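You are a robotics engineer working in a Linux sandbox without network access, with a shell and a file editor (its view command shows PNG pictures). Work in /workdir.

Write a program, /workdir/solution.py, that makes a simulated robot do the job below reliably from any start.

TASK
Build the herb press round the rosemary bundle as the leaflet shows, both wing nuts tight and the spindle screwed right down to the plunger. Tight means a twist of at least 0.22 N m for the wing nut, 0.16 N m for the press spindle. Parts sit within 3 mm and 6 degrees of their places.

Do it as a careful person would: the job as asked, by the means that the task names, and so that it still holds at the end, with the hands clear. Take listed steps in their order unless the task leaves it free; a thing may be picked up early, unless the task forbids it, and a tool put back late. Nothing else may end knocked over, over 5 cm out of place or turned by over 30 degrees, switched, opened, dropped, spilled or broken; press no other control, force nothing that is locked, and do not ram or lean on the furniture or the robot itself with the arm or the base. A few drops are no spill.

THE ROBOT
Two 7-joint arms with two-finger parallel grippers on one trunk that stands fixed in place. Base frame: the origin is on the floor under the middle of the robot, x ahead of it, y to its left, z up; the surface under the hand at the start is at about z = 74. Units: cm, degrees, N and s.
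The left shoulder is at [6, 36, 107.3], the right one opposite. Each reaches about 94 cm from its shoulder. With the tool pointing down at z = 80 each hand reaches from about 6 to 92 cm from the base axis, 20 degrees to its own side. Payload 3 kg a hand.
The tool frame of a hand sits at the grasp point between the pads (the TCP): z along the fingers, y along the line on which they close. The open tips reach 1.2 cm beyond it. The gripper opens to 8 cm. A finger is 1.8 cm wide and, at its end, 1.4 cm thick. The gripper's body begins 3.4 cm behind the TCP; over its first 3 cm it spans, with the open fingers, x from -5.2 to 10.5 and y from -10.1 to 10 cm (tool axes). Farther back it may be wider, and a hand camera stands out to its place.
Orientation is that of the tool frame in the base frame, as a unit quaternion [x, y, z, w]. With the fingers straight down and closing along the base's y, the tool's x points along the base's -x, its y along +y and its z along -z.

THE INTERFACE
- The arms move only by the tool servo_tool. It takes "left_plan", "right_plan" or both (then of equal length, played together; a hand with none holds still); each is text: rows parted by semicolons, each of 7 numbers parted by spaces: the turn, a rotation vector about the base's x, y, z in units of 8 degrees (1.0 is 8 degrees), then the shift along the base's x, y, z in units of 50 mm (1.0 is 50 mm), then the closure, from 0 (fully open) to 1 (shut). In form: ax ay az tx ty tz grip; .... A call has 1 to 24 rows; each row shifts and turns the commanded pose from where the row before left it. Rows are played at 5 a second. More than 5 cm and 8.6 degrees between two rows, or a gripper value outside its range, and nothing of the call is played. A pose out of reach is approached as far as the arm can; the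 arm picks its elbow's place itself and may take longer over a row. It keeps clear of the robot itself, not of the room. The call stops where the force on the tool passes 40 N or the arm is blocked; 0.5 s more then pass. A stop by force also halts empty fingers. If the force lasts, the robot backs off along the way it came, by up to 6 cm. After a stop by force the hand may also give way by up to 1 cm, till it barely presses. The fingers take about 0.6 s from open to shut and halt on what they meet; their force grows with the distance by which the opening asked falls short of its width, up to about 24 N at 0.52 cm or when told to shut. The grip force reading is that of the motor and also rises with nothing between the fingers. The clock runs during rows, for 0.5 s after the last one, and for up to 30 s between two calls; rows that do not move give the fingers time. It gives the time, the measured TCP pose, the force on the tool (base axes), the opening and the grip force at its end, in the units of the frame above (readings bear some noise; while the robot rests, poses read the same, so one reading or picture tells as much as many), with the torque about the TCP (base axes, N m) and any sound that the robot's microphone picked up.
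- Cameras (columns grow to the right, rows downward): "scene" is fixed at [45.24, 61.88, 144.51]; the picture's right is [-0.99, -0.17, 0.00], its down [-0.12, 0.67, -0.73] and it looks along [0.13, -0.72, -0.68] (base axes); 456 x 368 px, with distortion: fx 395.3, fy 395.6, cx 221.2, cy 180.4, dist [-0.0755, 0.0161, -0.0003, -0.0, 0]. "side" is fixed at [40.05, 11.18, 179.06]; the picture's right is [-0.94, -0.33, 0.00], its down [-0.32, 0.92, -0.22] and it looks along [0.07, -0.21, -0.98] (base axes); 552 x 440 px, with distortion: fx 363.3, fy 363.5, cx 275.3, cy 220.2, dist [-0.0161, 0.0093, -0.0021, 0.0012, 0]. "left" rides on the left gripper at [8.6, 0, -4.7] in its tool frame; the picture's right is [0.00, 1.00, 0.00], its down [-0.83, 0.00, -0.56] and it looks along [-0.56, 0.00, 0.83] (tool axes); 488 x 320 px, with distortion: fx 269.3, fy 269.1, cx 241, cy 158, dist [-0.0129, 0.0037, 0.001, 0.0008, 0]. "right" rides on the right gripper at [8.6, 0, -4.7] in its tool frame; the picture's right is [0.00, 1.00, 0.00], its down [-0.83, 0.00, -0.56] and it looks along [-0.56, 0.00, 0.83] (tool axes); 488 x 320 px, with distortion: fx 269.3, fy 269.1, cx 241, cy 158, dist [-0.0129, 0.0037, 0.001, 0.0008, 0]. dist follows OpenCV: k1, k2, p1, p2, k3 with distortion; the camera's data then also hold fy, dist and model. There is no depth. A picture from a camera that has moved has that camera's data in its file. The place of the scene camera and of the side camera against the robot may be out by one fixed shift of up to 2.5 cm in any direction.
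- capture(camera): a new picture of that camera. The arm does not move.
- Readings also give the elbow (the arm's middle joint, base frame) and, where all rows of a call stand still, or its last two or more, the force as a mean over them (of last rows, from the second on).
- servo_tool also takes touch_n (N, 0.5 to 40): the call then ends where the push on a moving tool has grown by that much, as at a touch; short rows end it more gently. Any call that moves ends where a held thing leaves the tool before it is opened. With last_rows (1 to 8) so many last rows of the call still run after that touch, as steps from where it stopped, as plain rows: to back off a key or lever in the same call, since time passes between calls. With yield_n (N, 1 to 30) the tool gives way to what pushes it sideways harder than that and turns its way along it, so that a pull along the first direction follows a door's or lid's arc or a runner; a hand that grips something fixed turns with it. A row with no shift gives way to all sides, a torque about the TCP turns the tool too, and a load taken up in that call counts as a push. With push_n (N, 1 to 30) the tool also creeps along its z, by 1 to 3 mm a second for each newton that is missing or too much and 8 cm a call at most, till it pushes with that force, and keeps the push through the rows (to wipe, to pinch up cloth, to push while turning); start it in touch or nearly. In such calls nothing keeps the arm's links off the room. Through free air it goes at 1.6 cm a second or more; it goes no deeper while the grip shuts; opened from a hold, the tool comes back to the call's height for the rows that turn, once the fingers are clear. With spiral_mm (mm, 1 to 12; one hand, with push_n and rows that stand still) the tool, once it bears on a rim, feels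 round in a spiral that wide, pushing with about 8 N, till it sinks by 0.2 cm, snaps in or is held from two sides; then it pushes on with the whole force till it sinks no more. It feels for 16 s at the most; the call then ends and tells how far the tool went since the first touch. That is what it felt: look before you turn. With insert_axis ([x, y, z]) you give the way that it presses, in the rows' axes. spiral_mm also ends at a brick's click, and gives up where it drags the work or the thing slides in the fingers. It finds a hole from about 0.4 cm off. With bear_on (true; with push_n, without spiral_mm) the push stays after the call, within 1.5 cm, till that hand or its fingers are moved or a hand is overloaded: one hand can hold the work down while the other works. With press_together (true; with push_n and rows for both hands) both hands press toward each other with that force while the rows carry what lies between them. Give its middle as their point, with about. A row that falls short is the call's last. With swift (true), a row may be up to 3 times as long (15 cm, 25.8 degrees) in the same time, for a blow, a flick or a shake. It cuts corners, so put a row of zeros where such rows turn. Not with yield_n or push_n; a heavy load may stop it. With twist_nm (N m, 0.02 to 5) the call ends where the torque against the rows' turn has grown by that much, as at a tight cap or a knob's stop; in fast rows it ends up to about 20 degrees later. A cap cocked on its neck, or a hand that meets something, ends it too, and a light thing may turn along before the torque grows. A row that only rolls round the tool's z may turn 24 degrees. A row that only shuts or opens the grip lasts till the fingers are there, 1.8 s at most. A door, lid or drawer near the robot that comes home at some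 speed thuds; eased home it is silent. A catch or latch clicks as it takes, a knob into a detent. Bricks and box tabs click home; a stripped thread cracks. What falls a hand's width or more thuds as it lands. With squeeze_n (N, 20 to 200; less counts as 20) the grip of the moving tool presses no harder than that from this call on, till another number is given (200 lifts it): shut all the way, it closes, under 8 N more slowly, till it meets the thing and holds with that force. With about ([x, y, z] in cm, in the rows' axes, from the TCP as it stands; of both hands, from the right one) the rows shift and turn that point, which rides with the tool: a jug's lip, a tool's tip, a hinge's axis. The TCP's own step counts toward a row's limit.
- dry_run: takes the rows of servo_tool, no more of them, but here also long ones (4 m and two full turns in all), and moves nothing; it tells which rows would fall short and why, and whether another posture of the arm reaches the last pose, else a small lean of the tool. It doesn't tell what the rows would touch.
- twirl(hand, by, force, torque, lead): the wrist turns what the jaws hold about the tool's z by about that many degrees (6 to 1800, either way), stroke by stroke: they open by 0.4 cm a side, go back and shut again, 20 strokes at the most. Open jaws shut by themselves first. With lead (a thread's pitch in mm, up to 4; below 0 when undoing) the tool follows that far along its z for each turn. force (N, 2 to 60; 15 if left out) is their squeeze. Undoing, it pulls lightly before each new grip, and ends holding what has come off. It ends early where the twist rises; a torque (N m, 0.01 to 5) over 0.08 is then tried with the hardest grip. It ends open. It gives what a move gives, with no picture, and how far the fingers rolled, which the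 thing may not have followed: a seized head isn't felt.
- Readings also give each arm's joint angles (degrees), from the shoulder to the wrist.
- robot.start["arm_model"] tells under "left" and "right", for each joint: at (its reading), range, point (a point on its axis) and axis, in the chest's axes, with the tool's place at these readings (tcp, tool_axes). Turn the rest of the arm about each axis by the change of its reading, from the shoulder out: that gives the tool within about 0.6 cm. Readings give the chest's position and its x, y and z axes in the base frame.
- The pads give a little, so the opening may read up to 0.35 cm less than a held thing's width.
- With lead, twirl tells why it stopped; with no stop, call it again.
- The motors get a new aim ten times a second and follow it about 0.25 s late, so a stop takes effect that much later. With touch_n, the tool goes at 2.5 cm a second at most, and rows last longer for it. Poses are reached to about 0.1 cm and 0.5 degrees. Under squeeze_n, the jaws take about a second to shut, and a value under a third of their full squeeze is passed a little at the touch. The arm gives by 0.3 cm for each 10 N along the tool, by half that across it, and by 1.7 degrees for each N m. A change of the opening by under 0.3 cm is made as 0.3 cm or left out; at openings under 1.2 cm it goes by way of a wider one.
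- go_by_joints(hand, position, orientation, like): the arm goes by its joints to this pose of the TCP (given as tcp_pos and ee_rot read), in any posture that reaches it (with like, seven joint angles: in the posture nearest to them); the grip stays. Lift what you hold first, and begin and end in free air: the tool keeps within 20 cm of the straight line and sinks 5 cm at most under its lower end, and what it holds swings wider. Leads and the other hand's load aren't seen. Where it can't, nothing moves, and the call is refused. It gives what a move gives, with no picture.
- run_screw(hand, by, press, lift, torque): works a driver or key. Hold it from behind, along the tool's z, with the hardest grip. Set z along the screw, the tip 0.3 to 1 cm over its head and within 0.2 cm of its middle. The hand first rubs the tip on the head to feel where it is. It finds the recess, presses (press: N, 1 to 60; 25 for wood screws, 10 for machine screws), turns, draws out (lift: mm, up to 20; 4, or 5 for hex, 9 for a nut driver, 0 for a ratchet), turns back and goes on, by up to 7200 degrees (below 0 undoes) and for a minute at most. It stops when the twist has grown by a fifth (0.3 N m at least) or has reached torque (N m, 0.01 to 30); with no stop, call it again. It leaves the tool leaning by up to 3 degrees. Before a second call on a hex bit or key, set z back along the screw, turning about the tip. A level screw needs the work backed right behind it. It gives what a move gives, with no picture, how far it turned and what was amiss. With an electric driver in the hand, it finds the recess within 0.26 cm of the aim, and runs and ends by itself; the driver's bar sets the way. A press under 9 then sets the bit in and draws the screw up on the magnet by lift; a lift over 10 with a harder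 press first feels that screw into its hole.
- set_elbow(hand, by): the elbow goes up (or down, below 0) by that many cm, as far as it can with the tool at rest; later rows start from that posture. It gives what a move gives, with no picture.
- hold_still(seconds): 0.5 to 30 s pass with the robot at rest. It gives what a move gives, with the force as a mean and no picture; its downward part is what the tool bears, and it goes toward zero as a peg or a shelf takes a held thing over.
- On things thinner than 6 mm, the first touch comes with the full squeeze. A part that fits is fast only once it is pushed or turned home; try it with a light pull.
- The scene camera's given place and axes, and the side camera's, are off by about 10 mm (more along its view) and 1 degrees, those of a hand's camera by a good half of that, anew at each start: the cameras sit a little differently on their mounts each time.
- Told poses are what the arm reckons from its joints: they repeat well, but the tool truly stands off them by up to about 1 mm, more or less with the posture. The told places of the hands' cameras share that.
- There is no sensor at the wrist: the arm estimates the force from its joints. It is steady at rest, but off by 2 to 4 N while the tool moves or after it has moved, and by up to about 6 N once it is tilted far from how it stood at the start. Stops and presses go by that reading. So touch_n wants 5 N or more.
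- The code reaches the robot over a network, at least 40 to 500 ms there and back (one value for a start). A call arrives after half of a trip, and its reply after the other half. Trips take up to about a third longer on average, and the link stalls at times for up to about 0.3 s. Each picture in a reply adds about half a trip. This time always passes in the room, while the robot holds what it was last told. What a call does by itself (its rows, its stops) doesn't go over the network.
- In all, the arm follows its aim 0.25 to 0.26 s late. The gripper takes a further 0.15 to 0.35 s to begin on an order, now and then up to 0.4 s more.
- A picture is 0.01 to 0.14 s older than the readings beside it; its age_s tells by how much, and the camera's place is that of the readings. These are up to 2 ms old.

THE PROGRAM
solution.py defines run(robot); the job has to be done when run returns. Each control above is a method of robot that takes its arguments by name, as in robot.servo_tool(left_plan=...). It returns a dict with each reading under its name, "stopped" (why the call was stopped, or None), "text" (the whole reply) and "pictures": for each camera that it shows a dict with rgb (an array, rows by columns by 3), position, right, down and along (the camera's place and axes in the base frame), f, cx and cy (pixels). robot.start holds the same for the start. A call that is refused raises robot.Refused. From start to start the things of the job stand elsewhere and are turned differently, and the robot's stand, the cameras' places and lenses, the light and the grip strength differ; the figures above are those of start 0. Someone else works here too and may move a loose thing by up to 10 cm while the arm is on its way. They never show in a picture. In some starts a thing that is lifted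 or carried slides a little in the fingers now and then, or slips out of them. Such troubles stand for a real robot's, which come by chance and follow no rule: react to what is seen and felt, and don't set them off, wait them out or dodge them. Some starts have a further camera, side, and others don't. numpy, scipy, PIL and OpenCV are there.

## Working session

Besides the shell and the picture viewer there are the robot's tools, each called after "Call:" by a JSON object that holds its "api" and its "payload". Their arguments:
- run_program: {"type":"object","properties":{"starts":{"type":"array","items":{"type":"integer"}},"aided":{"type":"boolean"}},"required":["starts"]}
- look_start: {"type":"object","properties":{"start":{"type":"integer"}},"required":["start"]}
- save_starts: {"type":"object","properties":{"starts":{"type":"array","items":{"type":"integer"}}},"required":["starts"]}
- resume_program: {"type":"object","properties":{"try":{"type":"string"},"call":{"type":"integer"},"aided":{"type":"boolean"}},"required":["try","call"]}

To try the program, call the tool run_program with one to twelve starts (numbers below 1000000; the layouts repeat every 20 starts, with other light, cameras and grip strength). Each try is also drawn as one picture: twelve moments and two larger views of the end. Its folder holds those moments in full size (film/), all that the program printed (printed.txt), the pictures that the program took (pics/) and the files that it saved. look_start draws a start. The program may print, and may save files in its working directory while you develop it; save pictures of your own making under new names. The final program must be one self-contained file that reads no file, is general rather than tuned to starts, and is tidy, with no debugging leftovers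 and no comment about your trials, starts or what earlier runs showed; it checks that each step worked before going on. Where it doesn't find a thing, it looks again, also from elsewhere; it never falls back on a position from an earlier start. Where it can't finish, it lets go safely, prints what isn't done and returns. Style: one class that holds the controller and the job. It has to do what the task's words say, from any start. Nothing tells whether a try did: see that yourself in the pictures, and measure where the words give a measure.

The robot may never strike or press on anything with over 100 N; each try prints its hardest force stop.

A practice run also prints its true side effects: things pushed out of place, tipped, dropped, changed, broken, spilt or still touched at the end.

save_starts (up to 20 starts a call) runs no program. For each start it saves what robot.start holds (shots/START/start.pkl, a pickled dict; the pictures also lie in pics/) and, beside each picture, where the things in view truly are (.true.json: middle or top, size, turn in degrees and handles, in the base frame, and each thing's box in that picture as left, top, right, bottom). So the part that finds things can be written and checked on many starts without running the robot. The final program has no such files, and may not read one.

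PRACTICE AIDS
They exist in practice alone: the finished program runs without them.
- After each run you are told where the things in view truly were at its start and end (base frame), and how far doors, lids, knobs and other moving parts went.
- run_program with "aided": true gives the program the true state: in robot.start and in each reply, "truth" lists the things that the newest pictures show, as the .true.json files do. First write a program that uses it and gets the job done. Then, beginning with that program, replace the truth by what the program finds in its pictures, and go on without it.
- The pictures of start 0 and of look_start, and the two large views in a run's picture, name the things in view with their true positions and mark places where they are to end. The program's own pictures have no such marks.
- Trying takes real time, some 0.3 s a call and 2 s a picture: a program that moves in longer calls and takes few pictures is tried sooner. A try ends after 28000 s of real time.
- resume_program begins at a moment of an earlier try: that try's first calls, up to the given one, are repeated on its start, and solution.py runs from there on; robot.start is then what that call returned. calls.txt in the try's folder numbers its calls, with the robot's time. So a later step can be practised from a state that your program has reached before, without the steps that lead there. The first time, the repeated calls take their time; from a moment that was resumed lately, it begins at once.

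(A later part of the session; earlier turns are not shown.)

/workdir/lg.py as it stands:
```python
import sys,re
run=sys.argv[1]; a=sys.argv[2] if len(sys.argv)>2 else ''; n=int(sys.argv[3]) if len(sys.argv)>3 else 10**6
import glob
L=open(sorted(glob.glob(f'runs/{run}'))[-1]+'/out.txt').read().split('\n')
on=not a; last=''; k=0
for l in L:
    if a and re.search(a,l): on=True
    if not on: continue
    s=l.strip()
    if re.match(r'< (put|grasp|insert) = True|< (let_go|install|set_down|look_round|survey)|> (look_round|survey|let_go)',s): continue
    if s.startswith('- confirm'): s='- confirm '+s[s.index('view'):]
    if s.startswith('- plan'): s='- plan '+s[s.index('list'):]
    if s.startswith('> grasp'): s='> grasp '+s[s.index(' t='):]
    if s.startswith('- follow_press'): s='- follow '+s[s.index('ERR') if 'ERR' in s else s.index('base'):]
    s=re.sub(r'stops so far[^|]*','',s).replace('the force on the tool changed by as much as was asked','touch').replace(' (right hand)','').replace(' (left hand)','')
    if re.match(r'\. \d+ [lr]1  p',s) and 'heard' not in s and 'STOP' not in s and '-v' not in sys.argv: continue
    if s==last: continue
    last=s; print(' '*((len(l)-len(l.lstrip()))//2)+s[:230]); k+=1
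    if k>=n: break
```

```bash
cd /workdir; cat build.py dev/log.py ed.py lq.sh; cat t61.py; ls
```

```text
import sys,glob
parts=sys.argv[1:]
out=''
for p in parts:
    for f in sorted(glob.glob(p)): out+=open(f).read()
open('solution.py','w').write(out)
compile(out,'solution.py','exec')


import resource, os, re, pickle, time, traceback, functools
LOG = Record(f=None, depth=0, views=[], truth={}, t0=time.time(), tag='')
TRUE = {'base':'press base','pan':'drip pan','disc':'drain disc','tube':'sieve tube','bundle':'rosemary bundle','plunger':'red plunger','crossbar':'wooden crossbar','sleeve':'black sleeve','nut':'wing nut','spindle':'press spindle'}
def P(*a):
    LOG.f.write('  '*LOG.depth+' '.join(str(x) for x in a)+'\n'); LOG.f.flush()
def r2(v,n=2): return '['+' '.join(f'{x:.{n}f}' for x in np.ravel(v))+']'
def err(part):
    l=LOG.truth.get(TRUE.get(part.kind),[])
    s=f'{part.kind} {r2(centre(part))} tilt {angle_between(part.pose[:3,2],Z):.1f} sc {part.score:.2f}'
    if not l: return s
    t=min(l,key=lambda t:np.linalg.norm(centre(part)-t['centre']))
    return s+f" ERR {r2(centre(part)-t['centre'])} ttilt {t['tilt']} yaw {bearing(part.pose[:,0]):.0f}/{t['yaw']:.0f}"
def tl(h,T):
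    l,y=swing_twist(T); return f'{h[0]} {r2(T[:3,3],1)} lean {np.linalg.norm(l):.0f} roll {wrist_roll(h,T)[0]:.0f} str {stretch(h,T):.0f}'
def brief(x):
    if isinstance(x,Record):
        if hasattr(x,'kind'): return err(x)
        if hasattr(x,'grip') and hasattr(x,'tool'): return f'way({tl(x.hand,x.tool)} glean {x.grip.lean} at {r2(x.grip.tool[:3,3],1)} cost {x.cost:.1f})'
        if hasattr(x,'mate'): return f'on {x.mate.kind} {r2(x.offset[:3,3],1)}'
        if hasattr(x,'image'): return f'view{x.no}'
        return '.'
    if isinstance(x,np.ndarray): return r2(x[:3,3]) if x.shape==(4,4) else r2(x)
    if isinstance(x,list): return f'list{len(x)}'
    if isinstance(x,(float,np.floating)): return f'{x:.2f}'
    if isinstance(x,tuple): return ''
    return str(x)
def wrap_method(name,enter=True):
    f=getattr(HerbPress,name)
    @functools.wraps(f)
    def g(self,*a,**k):
        if enter: P(f'> {name}',*[brief(x) for x in a],f't={self.now["time_s"]} n={LOG.n} r={time.time()-LOG.t0:.0f}')
        LOG.depth+=1
        try: r=f(self,*a,**k)
        finally: LOG.depth-=1
        extra=''
        if name in('confirm','find','let_go','screw_down') and hasattr(a[0],'kind'): extra=err(a[0])
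        if name=='measure_load': extra=err(self.load.part)+f' held {r2(self.load.held[:3,3])} ax {r2(self.load.held[:3,2])} x {r2(self.load.held[:3,0])} {LOG.fit/.7:.2f} {LOG.rates[-1:]}'
        if name=='stroke': extra=r2(self.load.part.pose[:3,3])
        if name=='lower': extra=f'left {self.aim[a[0]][2,3]-a[1]:.2f}'
        if name=='confirm': extra+=f' rate {LOG.rates[-1]}'
        if name=='follow_press': extra=err(self.part('base'))+f' fit {LOG.fit:.2f}'
        if name=='first_look': extra=''.join('\n    '+err(p) for p in self.parts)
        if name=='follow_press': extra+=f' basescore {self.part("base").score:.2f}'
        if name in('confirm','measure_load'): LOG.rates=[]
        P(f'< {name}' if enter else f'- {name} '+' '.join(brief(x) for x in a[:2]),'=',brief(r),extra)
        return r
    setattr(HerbPress,name,g)
for n in 'first_look find look_closer look_round survey grasp put insert let_go set_down make_room centre_bundle install screw_down bring_base_near'.split(): wrap_method(n)
for n in 'is_fast confirm follow_press measure_load plan lower stroke wanted_shift'.split(): wrap_method(n,False)
LOG.rates=[]; LOG.n=0; LOG.fit=0
_rate,_fit,_call,_snap,_reach=rate,fit_pose,HerbPress.call,HerbPress.snap,HerbPress.in_reach
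def rate(*a,**k):
    r=_rate(*a,**k); LOG.rates.append(round(float(r),2)); return r
def fit_pose(*a,**k):
    LOG.fit=_fit(*a,**k); return LOG.fit
def note(r):
    if r.get('truth'):
        T={}
        for t in r['truth']: T.setdefault(t['name'],[]).append(t)
        LOG.truth.update(T)
def call(self,control,**k):
    r=_call(self,control,**k); LOG.n+=1; note(r)
    if control=='set_elbow': P(f". {LOG.n} elbow {k['hand']} {r[k['hand']+'_elbow']} q={r2(r[k['hand']+'_joint angles'],0)} t={r['time_s']}",[l for l in r['text'].split('\n') if not re.match(r'(time_s|left_|right_|chest|truth|\w+ joints allow)',l)])
    if control=='servo_tool':
        h='left' if 'left_plan' in k else 'right'; n=self.now
        extra=[l for l in n['text'].split('\n') if l and not re.match(r'(time_s|left_|right_|chest|truth|\w+ joints allow|\w+ hand: (played|all))',l)]
        opts={a:b for a,b in k.items() if 'plan' not in a}; rows=k[h+'_plan'].count(';')+1
        if opts or r['stopped'] or rows==1 or any('heard' in l or 'reach' in l for l in extra):
            P(f". {LOG.n} {h[0]}{rows} {opts or ''} p={n[h+'_tcp_pos']} F={n[h+'_ft_force']} M={n[h+'_moment'][2]} w={n[h+'_gripper_width']} g={n[h+'_finger_force']} q={r2(n[h+'_joint angles'][2:],0)}",'STOP' if r['stopped'] else '',' | '.join(extra).replace("the commanded pose now lies on the row's line, as far along as the tool got",'')[:330])
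    return r
def snap(self,hand):
    v=_snap(self,hand); v.no=len(LOG.views)
    LOG.views.append(dict(pic={k:(cv2.imencode('.png',x)[1] if k=='rgb' else x) for k,x in self.now['pictures'][hand].items()},hand=hand,width=self.width(hand),truth=self.now.get('truth'),n=LOG.n,t=self.now['time_s'],
        parts=[(p.kind,p.pose.copy(),p.mate is not None) for p in self.parts],held=self.load and (self.load.part.kind,self.load.held.copy())))
    return v
def in_reach(self,hand,*tools):
    r=_reach(self,hand,*tools); LOG.n+=1
    if not r: P('  unreachable',tl(hand,tools[-1]))
    return r
_look=HerbPress.look
def look(self,hand):
    before=[p.score for p in self.parts]; v=_look(self,hand)
    for p,b in zip(self.parts,before):
        if p.score<b: P('MISSED',f'view{v.no}',err(p))
    return v
HerbPress.call,HerbPress.snap,HerbPress.in_reach,HerbPress.look=call,snap,in_reach,look
_init=HerbPress.__init__
def init(self,robot): _init(self,robot); LOG.press=self
HerbPress.__init__=init
def traced(name):
    f=getattr(HerbPress,name)
    def g(self):
        try: return f(self)
        except Exception: P(traceback.format_exc()[-900:]); raise
    setattr(HerbPress,name,g)
traced('build'); traced('finish')
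_run=run
def run(robot):
    LOG.f=open('out.txt','w'); note(robot.start)
    try: _run(robot)
    except Exception: P(traceback.format_exc()); print('CRASH',traceback.format_exc()[-300:])
    finally:
        s=LOG.press; P('end',s.now['time_s'],'real',round(time.time()-LOG.t0),s.undone)
        print('t',s.now['time_s'],'real',round(time.time()-LOG.t0),'MB',resource.getrusage(resource.RUSAGE_SELF).ru_maxrss//1024)
        pickle.dump(dict(views=LOG.views,bias=s.bias,mounts=s.mounts,white=s.white,leaflet=[{**vars(p),'solids':[vars(x) for x in p.solids]} for p in s.parts if p.kind=='leaflet'][0],parts=[(p.kind,p.pose,p.mate is not None) for p in s.parts]),open('log.pkl','wb'))
def sub(path, *pairs):
    s=open(path).read()
    for a,b in pairs:
        assert s.count(a)==1,(path,a,s.count(a))
        s=s.replace(a,b)
    open(path,'w').write(s)
def method(path,name,text):
    import re
    s=open(path).read()
    m=re.search(r'^( *)def '+name+r'\(.*?(?=^\1(def |# |class )|^(def |[A-Z_]+[ ,])|\Z)',s,re.S|re.M); assert m,name
    old=m.group(0); tail=old[len(old.rstrip('\n')):]
    s=s[:m.start()]+(text.strip('\n')+tail if text.strip() else '')+s[m.end():]
    open(path,'w').write(s)
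#!/bin/bash
# lq.sh RUN FROM-regex N : terse log
python lg.py "$1" "$2" 100000 | grep -vE '^ *- (stroke|follow|lower)|twist_nm.*q=\[[-0-9 ]+\] *$|> (insert|look_closer)|< look_closer|touch_n.*q=\[[-0-9 ]+\] *$|- plan list[0-9]+ = None' | sed -E 's/ r=[0-9]+//; s/stopped in row [0-9]+: //; s/; the commanded pose is now the measured one//; s/ x \[[^]]*\]//' | uniq | head -${3:-80} | cut -c1-${4:-190}
from lab2 import *
for run,groups in (('025_start254',[(50,51,52),(54,55,56)]),('022_start231',[(35,36,37),(39,40,41),(43,44,45),(47,48,49)])):
    L=Log(run)
    for g in groups:
        ps=L.parts(g[-1]); vs=[L.view(k) for k in g]; out=[]; T={t['name']:t for k in g for t in L.raw[k]['truth']}
        for kind in ('base','pan','disc','tube','bundle'):
            q=next(p for p in ps if p.kind==kind); before=centre(q)
            sh=fit_pose(q,vs,(0.15,0.15,1e-3,1e-3,1e-3,1),[p for p in ps if p is not q])
            out.append(f"{kind} {r2((before-T[TRUE[kind]]['centre'])[:2])}>{r2((centre(q)-T[TRUE[kind]]['centre'])[:2])} {sh:.2f}")
        print(run,[L.raw[k]['n'] for k in g],' '.join(out))
an.py
build.py
dev
dump.py
dv.py
ed.py
fk.py
lab.py
lab2.py
lg.py
lq.sh
mosaic.py
pics
runs
shots
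show.py
solution.py
src
src_021b
src_022
start0
t1.py
t10.py
t11.py
t12.py
t13.py
t14.py
t15.py
t16.py
t17.py
t18.py
t19.py
t2.py
t20.py
t21.py
t22.py
t23.py
t24.py
t25.py
t26.py
t27.py
t28.py
t29.py
t3.py
t30.py
t31.py
t32.py
t33.py
t34.py
t35.py
t36.py
t37.py
t38.py
t39.py
t4.py
t40.py
t41.py
t42.py
t43.py
t44.py
t45.py
t46.py
t47.py
t48.py
t5.py
t50.py
t51.py
t52.py
t53.py
t54.py
t55.py
t56.py
t57.py
t58.py
t59.py
t6.py
t60.py
t61.py
t7.py
t8.py
t9.py
t9b.py
t_ba.py
t_cal.py
t_dim.py
v
```

```bash
cd /workdir; cat t60.py; python t60.py '025_*' | cut -c1-260 | head -60
```

```text
from lab2 import *
for d in sorted(glob.glob('runs/'+sys.argv[1])):
    L=Log(os.path.basename(d)); T={}; out=[]; last=None
    for k,l in enumerate(L.raw):
        for t in l['truth'] or []: T[t['name']]=t
        if 'rosemary bundle' in T and abs(T['rosemary bundle']['centre'][2]-79.7)<.15:
            b=np.array(T['press base']['centre'][:2])
            s=' '.join(r2(np.array(T[TRUE[x]]['centre'][:2])-b,1) for x in ('tube','bundle'))
            if s!=last and np.linalg.norm(np.array(T['rosemary bundle']['centre'][:2])-b)<1: out.append(f"n{l['n']}:{s}")
            last=s
    print(d[9:],' | '.join(out)[:400])
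start240 n121:[0.0 0.0] [0.1 -0.1] | n461:[0.0 0.1] [0.0 -0.1]
start241 n136:[0.0 0.0] [0.0 0.1] | n155:[0.1 0.1] [0.0 0.1] | n315:[0.1 0.1] [0.1 0.1] | n421:[0.0 0.1] [0.0 0.1]
start243 n141:[0.0 0.1] [-0.1 0.3] | n493:[0.0 0.1] [-0.1 0.2]
start246 n127:[0.0 0.1] [-0.1 0.1] | n146:[0.0 0.1] [-0.1 0.2] | n287:[0.0 0.1] [0.0 0.2] | n468:[0.0 0.2] [0.0 0.2]
start248 n134:[0.1 0.0] [0.2 0.1] | n324:[0.1 0.0] [0.2 0.0] | n422:[0.1 0.0] [0.1 0.0]
start250 n139:[0.1 0.1] [0.2 0.2] | n454:[0.1 0.0] [0.2 0.1]
start251 n134:[0.1 0.0] [0.0 0.0] | n159:[0.1 0.1] [0.1 0.0] | n566:[0.1 0.1] [0.0 0.0]
start252 n121:[0.0 0.1] [0.0 0.2] | n356:[0.1 0.1] [0.0 0.2] | n473:[0.1 0.1] [0.1 0.3]
start254 n140:[-0.2 -0.1] [-0.3 0.0] | n159:[-0.2 0.1] [-0.4 0.1] | n175:[-0.2 -0.1] [-0.4 0.0] | n190:[0.0 -0.1] [-0.2 0.0] | n369:[-0.1 -0.1] [-0.3 -0.1] | n591:[-0.1 -0.1] [-0.3 0.0] | n652:[-0.1 -0.1] [-0.3 -0.1]
start256 n151:[0.1 0.2] [0.2 0.2] | n479:[0.1 0.3] [0.3 0.3]
start258 n120:[0.1 0.1] [0.0 0.2] | n140:[0.1 0.0] [0.0 0.2] | n333:[0.1 0.1] [0.1 0.2]
start259 n127:[0.1 0.2] [0.1 0.3] | n146:[0.1 0.1] [0.1 0.3] | n400:[0.0 0.1] [0.1 0.3] | n552:[0.1 0.1] [0.1 0.2] | n590:[0.1 0.1] [0.1 0.3]
```

```bash
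cd /workdir; cat an.py; python an.py '025_*' | cut -c1-420
```

```text
import sys,re,glob
for pat in sys.argv[1:]:
  for d in sorted(glob.glob('runs/'+pat)):
    out=[]; cur=''; L=open(d+'/out.txt').read().split('\n'); prev=''
    for l in L:
        s=l.strip(); e=None
        if s.startswith('> install'): cur=s.split()[2]; out.append('\n  '+cur+' t'+re.search(r't=(\d+)',s).group(1)+' n'+re.search(r' n=(\d+)',s).group(1)+':'); continue
        if s.startswith('> bring'): out.append('\n  base:')
        if 'leant' in s: e='LEANT'+re.search(r'\. (\d+)',s).group(1)+'('+re.search(r'the (\w+ \w+) leant',s).group(1)+' '+re.search(r'(\d+) N',s[s.index('leant'):]).group(1)+')'
        elif 'blocked' in s: e='BLOCK'+s.split()[1]
        elif 'passed its limit' in s: e='FORCE'+s.split()[1]
        elif 'left the tool' in s: e='SLIP'+s.split()[1]
        elif 'heard' in s: e='heard:'+s.split('heard:')[1].split()[0]+s.split()[1]
        elif 'elbow' in s[:14]: e='el'
        elif 'out of reach' in s: e='short'+s.split()[1]
        elif s.startswith('< grasp = False'): e='g-'
        elif s.startswith('< grasp = True'): e='g'
        elif s.startswith('< put = False'): e='p-'
        elif s.startswith('> put'): e='>'+(s.split()[3] if s.split()[3] not in('left','right') else 'block' if '4.3]' in s or '3.0]' in s else 'board')
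        elif s.startswith('< insert = False'): e='i-'
        elif s.startswith('> find'): e='F'+('' if s.split()[2]==cur else '('+s.split()[2]+')')
        elif s.startswith('MISSED'): e='MISS('+s.split()[2]+')'
        elif s.startswith('> make_room'): e='ROOM'
        elif s.startswith('> survey'): e='WIDE'
        elif s.startswith('> set_down'): e='sd'
        elif s.startswith('- confirm') and '= False' in s: e='c-'
        elif s.startswith('- measure_load') and '= False' in s: e='m-'
        elif s.startswith('< screw_down'): e='screw'+('+' if '= True' in s else '-')
        elif s.startswith(('RuntimeError','end')) or re.match(r'\w+Error',s): e='\n  '+s[:90]
        if e: out.append(e)
    txt=' '.join(out[1:])
    txt=re.sub(r'\n  (\w+) t\d+ n\d+: g >\w+ (?=\n)','',txt); txt=re.sub(r'\n  base: (?=\n)','',txt)
    print(d[5:],txt)
025_start240 
  base: g FORCE35 el 
  sleeve t288 n140: g MISS(spindle) >base F(spindle) 
  nut t414 n206: F g >board g >block el g >base screw+ F 
  nut t669 n332: F g >board p- sd >block p- >block p- >block p- >block p- >board g >block MISS(spindle) F(spindle) g >base screw+ F 
  spindle t949 n465: g >crossbar g screw+ F 
  end 1131.8 real 4025 []
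025_start241 
  pan t38 n27: el g- F el el g >base 
  crossbar t363 n196: MISS(nut) g >base F(nut) 
  nut t404 n221: el g >block g >base screw+ F 
  nut t601 n319: F g >block g >base screw+ F 
  spindle t813 n425: F g >crossbar g screw+ F 
  end 1003.2 real 3860 []
025_start243 
  base: el g el 
  disc t134 n65: g >board g >pan 
  nut t372 n220: F g >block g >base screw+ F 
  nut t577 n330: F g >board g >block el g >base screw+ F 
  spindle t818 n458: g >crossbar i- c- g screw+ F 
  end 1026.8 real 3787 []
025_start246 
  disc t96 n48: MISS(disc) c- g- F g >pan 
  sleeve t248 n146: g >base el 
  nut t346 n207: F g >base screw+ F 
  nut t507 n291: F g SLIP305 F g m- >board p- sd >block p- >block p- >board MISS(nut) c- F g >board SLIP350 p- F g >block el g >base screw+ F 
  spindle t828 n472: c- g- F g >block i- MISS(spindle) c- F g >crossbar i- i- g screw+ F 
  end 1113.8 real 4014 []
025_start248 
  pan t39 n27: el MISS(pan) c- g- F g >base el 
  bundle t210 n109: F g >tube 
  nut t385 n213: F g >block MISS(nut) F el g >base screw+ F 
  nut t611 n328: g >block g >base screw+ F 
  spindle t807 n426: F g sd >board c- F g >crossbar g screw+ F 
  end 1024.9 real 3891 []
025_start250 
  base: g el g 
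  crossbar t435 n199: g >base el 
  nut t471 n219: F MISS(spindle) g >board F(spindle) SLIP258 g- F el g- F g sd >board MISS(nut) c- F g- F g sd >board c- F g >base screw+ F 
  nut t1009 n458: F g >board g- F g sd >board c- F g >board g- F g >block g >base screw+ F 
  spindle t1490 n681: g >board c- F g >crossbar g screw+ F 
  end 1734.2 real 4780 []
025_start251 
  pan t35 n27: el g >base 
  bundle t160 n87: F MISS(bundle) c- g- F MISS(plunger) g >tube F(plunger) 
  nut t383 n219: F g >board el g >block SLIP258 p- F g >base screw+ F 
  nut t636 n356: F g >board g >block g >base screw+ F 
  spindle t869 n478: g sd >board g >crossbar el g screw+ F 
  end 1063.0 real 3690 []
025_start252 
  base: g el 
  sleeve t237 n140: g >base SLIP152 p- F g >base 
  nut t388 n230: F g MISS(spindle) sd >board F(spindle) g >block g >base screw+ F 
  nut t624 n360: F g >block el g >base screw+ F 
  spindle t838 n477: g >crossbar g screw+ F 
  end 990.9 real 3667 []
025_start254 
  base: el g el 
  bundle t204 n103: g >tube SLIP114 p- F g >tube MISS(nut) F(nut) el g- F g- F g F 
  nut t502 n274: g >block g >base screw+ F 
  nut t701 n373: F g >block el SLIP394 p- F g >board el g >block SLIP446 p- F g- F g >block g >base screw+ F 
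  spindle t1137 n595: g sd >board c- F g >crossbar i- g screw+ F el 
  end 1365.1 real 4320 []
025_start256 
  pan t33 n27: F el g >base 
  tube t135 n73: F g >disc 
  bundle t173 n98: F el g- F g >tube 
  crossbar t357 n211: g sd >board c- F el g >base 
  nut t419 n256: F MISS(nut) g >board F g >block g >base screw+ F 
  nut t656 n387: g >block g >base screw+ F 
  spindle t847 n483: F g sd >board c- F g >crossbar g screw+ F 
  end 1050.2 real 3713 []
025_start258 
  base: g 
  plunger t224 n120: g >tube el 
  crossbar t329 n181: g >base i- 
  nut t370 n210: F el g >board el g >block g >base el screw+ F 
  nut t612 n337: F g >board p- sd >board p- >board p- >board p- >board p- >board MISS(nut) c- F MISS(spindle) g >base screw+ F(spindle) F 
  spindle t865 n462: g sd >board el c- F g >crossbar g screw+ F 
  end 1075.7 real 3902 []
025_start259 
  base: el g el 
  bundle t197 n102: F g >tube 
  nut t369 n206: F el g >board g >block SLIP243 p- F g >board c- F el g- F g >block g >base screw+ F 
  nut t738 n404: F g sd >board g >block g >base SLIP461 p- F g >base screw+ F 
  spindle t1030 n556: g >crossbar i- g screw+ F 
  end 1232.3 real 4092 []
```

```bash
cd /workdir; ./lq.sh 025_start258 'install nut.*t=612' 60 230
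```

```text
> install nut [53.48 -29.42 75.67] tilt 88.7 sc 0.79 ERR [0.18 -0.22 0.07] ttilt 90 yaw 161/159 on base [7.8 0.0 14.8] t=612.2 n=337
 > find nut [53.48 -29.42 75.67] tilt 88.7 sc 0.79 ERR [0.18 -0.22 0.07] ttilt 90 yaw 161/159 t=612.2 n=337
 < find = True nut [53.28 -29.23 75.63] tilt 90.2 sc 1.00 ERR [-0.02 -0.03 0.03] ttilt 90 yaw 160/159
 - plan list43 = way(r [53.4 -28.9 76.0] lean 0 roll 16 str 41 glean -90 at [0.0 0.0 1.4] cost 2.0)
 > grasp  t=628.6 n=346
  - confirm view73 = True nut [53.28 -29.23 75.64] tilt 90.2 sc 1.00 ERR [-0.02 -0.03 0.04] ttilt 90 yaw 160/159 rate 1.09
  . 351 r1 {'squeeze_n': 200} p=[53.4, -28.93, 76.06] F=[-0.6, -1.9, 2.4] M=0.0 w=1.9 g=27.8 q=[11 138 -19 16 -47]
 - measure_load view74 = True nut [53.65 -27.61 81.10] tilt 38.8 sc 1.00 ERR [0.05 1.69 -1.20] ttilt 99 yaw -82/138 held [-0.63 0.49 1.80] ax [-0.58 -0.23 -0.78] 0.68 [0.68]
 > put on right board [-10.0 -9.5 0.8] t=642.5 n=353
 < put = False
 > set_down on base [7.8 0.0 14.8] t=642.5 n=353
  > put on right board [-10.0 -12.0 0.8] t=642.5 n=353
  < put = False
  > put on right board [-10.0 -9.5 0.8] t=642.5 n=353
  < put = False
  > put on right board [-10.0 -7.0 0.8] t=642.5 n=353
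  < put = False
  > put on right board [-7.5 -12.0 0.8] t=642.5 n=353
  < put = False
  > put on right board [-10.0 -12.0 0.8] t=642.5 n=353
   - measure_load view75 = True nut [53.33 -32.56 79.02] tilt 38.7 sc 1.00 ERR [0.03 1.64 -1.18] ttilt 99 yaw -81/138 held [-0.63 0.49 1.80] ax [-0.58 -0.23 -0.78] 0.74 [0.74]
   MISSED view76 nut [53.39 -32.47 76.17] tilt 38.7 sc 0.00 ERR [-0.01 2.93 0.27] ttilt 0 yaw -81/85
   - confirm view76 = False nut [53.39 -32.47 76.17] tilt 38.7 sc 0.00 ERR [-0.01 2.93 0.27] ttilt 0 yaw -81/85 rate 0.02
 > find nut [53.39 -32.47 76.17] tilt 38.7 sc 0.00 ERR [-0.01 2.93 0.27] ttilt 0 yaw -81/85 t=655.7 n=363
    MISSED view83 spindle [66.07 -50.12 76.40] tilt 77.1 sc 0.00 ERR [0.37 -0.02 -0.00] ttilt 75 yaw -168/-134
 < find = True nut [53.44 -35.43 75.90] tilt 0.0 sc 1.00 ERR [0.04 -0.03 -0.00] ttilt 0 yaw 85/85
 - plan list49 = way(r [53.4 -35.4 76.4] lean 0 roll 40 str 40 glean 0 at [0.0 0.0 1.6] cost 0.3)
 > grasp  t=692.3 n=383
  - confirm view86 = True nut [53.45 -35.43 75.89] tilt 0.0 sc 1.00 ERR [0.05 -0.03 -0.01] ttilt 0 yaw 85/85 rate 1.14
  . 388 r1 {'squeeze_n': 200} p=[53.45, -35.48, 76.42] F=[-1.0, -0.5, 1.3] M=-0.17 w=1.62 g=28.2 q=[26 138 -39 19 -57]
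 - measure_load view87 = True nut [53.45 -35.41 81.94] tilt 0.3 sc 1.00 ERR [0.05 -0.01 0.04] ttilt 0 yaw 85/85 held [0.00 0.00 1.55] ax [-0.00 -0.00 -1.00] 1.20 []
 > put on base [7.8 0.0 14.8] t=705.8 n=390
  - measure_load view88 = True nut [72.45 -6.58 92.50] tilt 0.1 sc 1.00 ERR [0.05 0.02 0.00] ttilt 0 yaw 113/113 held [0.00 0.00 1.55] ax [-0.00 -0.00 -1.00] 1.12 []
    . 396 r9 {'touch_n': 6} p=[72.39, -6.61, 90.42] F=[-2.9, -1.7, 1.0] M=0.17 w=1.52 g=27.8 q=[41 80 -34 62 -72] STOP touch;
 > screw_down nut [72.41 -6.56 89.88] tilt 0.0 sc 1.00 ERR [0.01 0.04 -0.02] ttilt 0 yaw 113/90 on base [7.8 0.0 14.8] t=714.6 n=396
   . 446 r23 {'twist_nm': 0.42000000000000004} p=[72.42, -6.61, 89.96] F=[-1.3, 0.8, 0.3] M=0.05 w=1.54 g=28.0 q=[28 81 -23 59 -6] STOP the torque grew by the amount asked; the commanded pose is now the measured on
 < screw_down = True nut [72.35 -6.62 89.05] tilt 0.0 sc 0.00 ERR [-0.05 -0.02 -0.05] ttilt 0 yaw 113/72
 > find spindle [66.07 -50.12 76.40] tilt 77.1 sc 0.00 ERR [0.37 -0.02 -0.00] ttilt 75 yaw -168/-134 t=841.3 n=450
 < find = True spindle [65.73 -50.14 76.37] tilt 74.3 sc 1.00 ERR [0.03 -0.04 -0.03] ttilt 75 yaw -165/-134
 > find nut [72.35 -6.62 89.05] tilt 0.0 sc 0.00 ERR [-0.05 -0.02 -0.05] ttilt 0 yaw 113/72 t=852.5 n=456
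 < find = True nut [72.38 -6.61 89.11] tilt 0.0 sc 1.00 ERR [-0.02 -0.01 0.01] ttilt 0 yaw 72/72
> install spindle [65.73 -50.14 76.37] tilt 74.3 sc 1.00 ERR [0.03 -0.04 -0.03] ttilt 75 yaw -165/-134 on crossbar [0.0 0.0 1.6] t=865.5 n=462
 - plan list6 = way(r [65.1 -47.0 77.6] lean 1 roll 68 str 52 glean -75 at [-0.3 0.0 7.5] cost 4.2)
 > grasp  t=865.5 n=463
  - confirm view95 = True spindle [65.74 -50.13 76.39] tilt 74.6 sc 1.00 ERR [0.04 -0.03 -0.01] ttilt 75 yaw -165/-134 rate 1.12
  . 468 r1 {'squeeze_n': 200} p=[65.06, -47.08, 77.55] F=[-0.9, 0.0, 1.9] M=0.13 w=4.45 g=27.3 q=[33 112 -38 36 -89]
 - measure_load view96 = True spindle [65.75 -50.11 82.36] tilt 74.4 sc 1.00 ERR [0.05 -0.01 0.06] ttilt 75 yaw -165/-134 held [7.15 0.00 2.22] ax [-0.97 -0.00 -0.26] 0.86 []
 > set_down on crossbar [0.0 0.0 1.6] t=883.3 n=470
  > put on right board [5.0 -4.5 0.8] t=883.3 n=470
   . 472 elbow right [26.9, -45.8, 130.41] q=[-33 31 22 116 -18 36 -101] t=885.7 ['right hand out of reach, approached as far as the arm can: row 1']
   - measure_load view97 = True spindle [61.63 -47.00 79.25] tilt 74.7 sc 1.00 ERR [0.03 0.00 0.05] ttilt 75 yaw -150/-119 held [7.15 0.00 2.22] ax [-0.97 -0.00 -0.26] 0.77 [0.77]
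   - confirm view98 = False spindle [61.62 -46.94 76.42] tilt 74.6 sc 1.00 ERR [0.52 0.46 0.12] ttilt 75 yaw -150/-132 rate 0.44
 > find spindle [61.62 -46.94 76.42] tilt 74.6 sc 0.00 ERR [0.52 0.46 0.12] ttilt 75 yaw -150/-132 t=896.3 n=481
 < find = True spindle [61.11 -47.40 76.31] tilt 75.3 sc 1.00 ERR [0.01 -0.00 0.01] ttilt 75 yaw -150/-132
 - plan list44 = way(r [60.8 -47.0 76.9] lean 0 roll -90 str 48 glean 75 at [0.5 0.0 4.7] cost 3.1)
 > grasp  t=910.3 n=490
  - confirm view102 = True spindle [61.10 -47.40 76.31] tilt 75.1 sc 1.00 ERR [0.00 0.00 0.01] ttilt 75 yaw -150/-132 rate 1.01
  . 495 r1 {'squeeze_n': 200} p=[60.87, -47.0, 76.94] F=[-0.5, -1.2, 1.5] M=0.17 w=1.07 g=28.4 q=[3 123 -5 24 49]
 - measure_load view103 = True spindle [61.17 -47.37 82.28] tilt 75.3 sc 1.00 ERR [0.07 -0.07 -0.02] ttilt 75 yaw -150/-132 held [-4.44 -0.00 1.69] ax [0.97 0.00 -0.26] 1.00 []
 > put on crossbar [0.0 0.0 1.6] t=926.2 n=497
```

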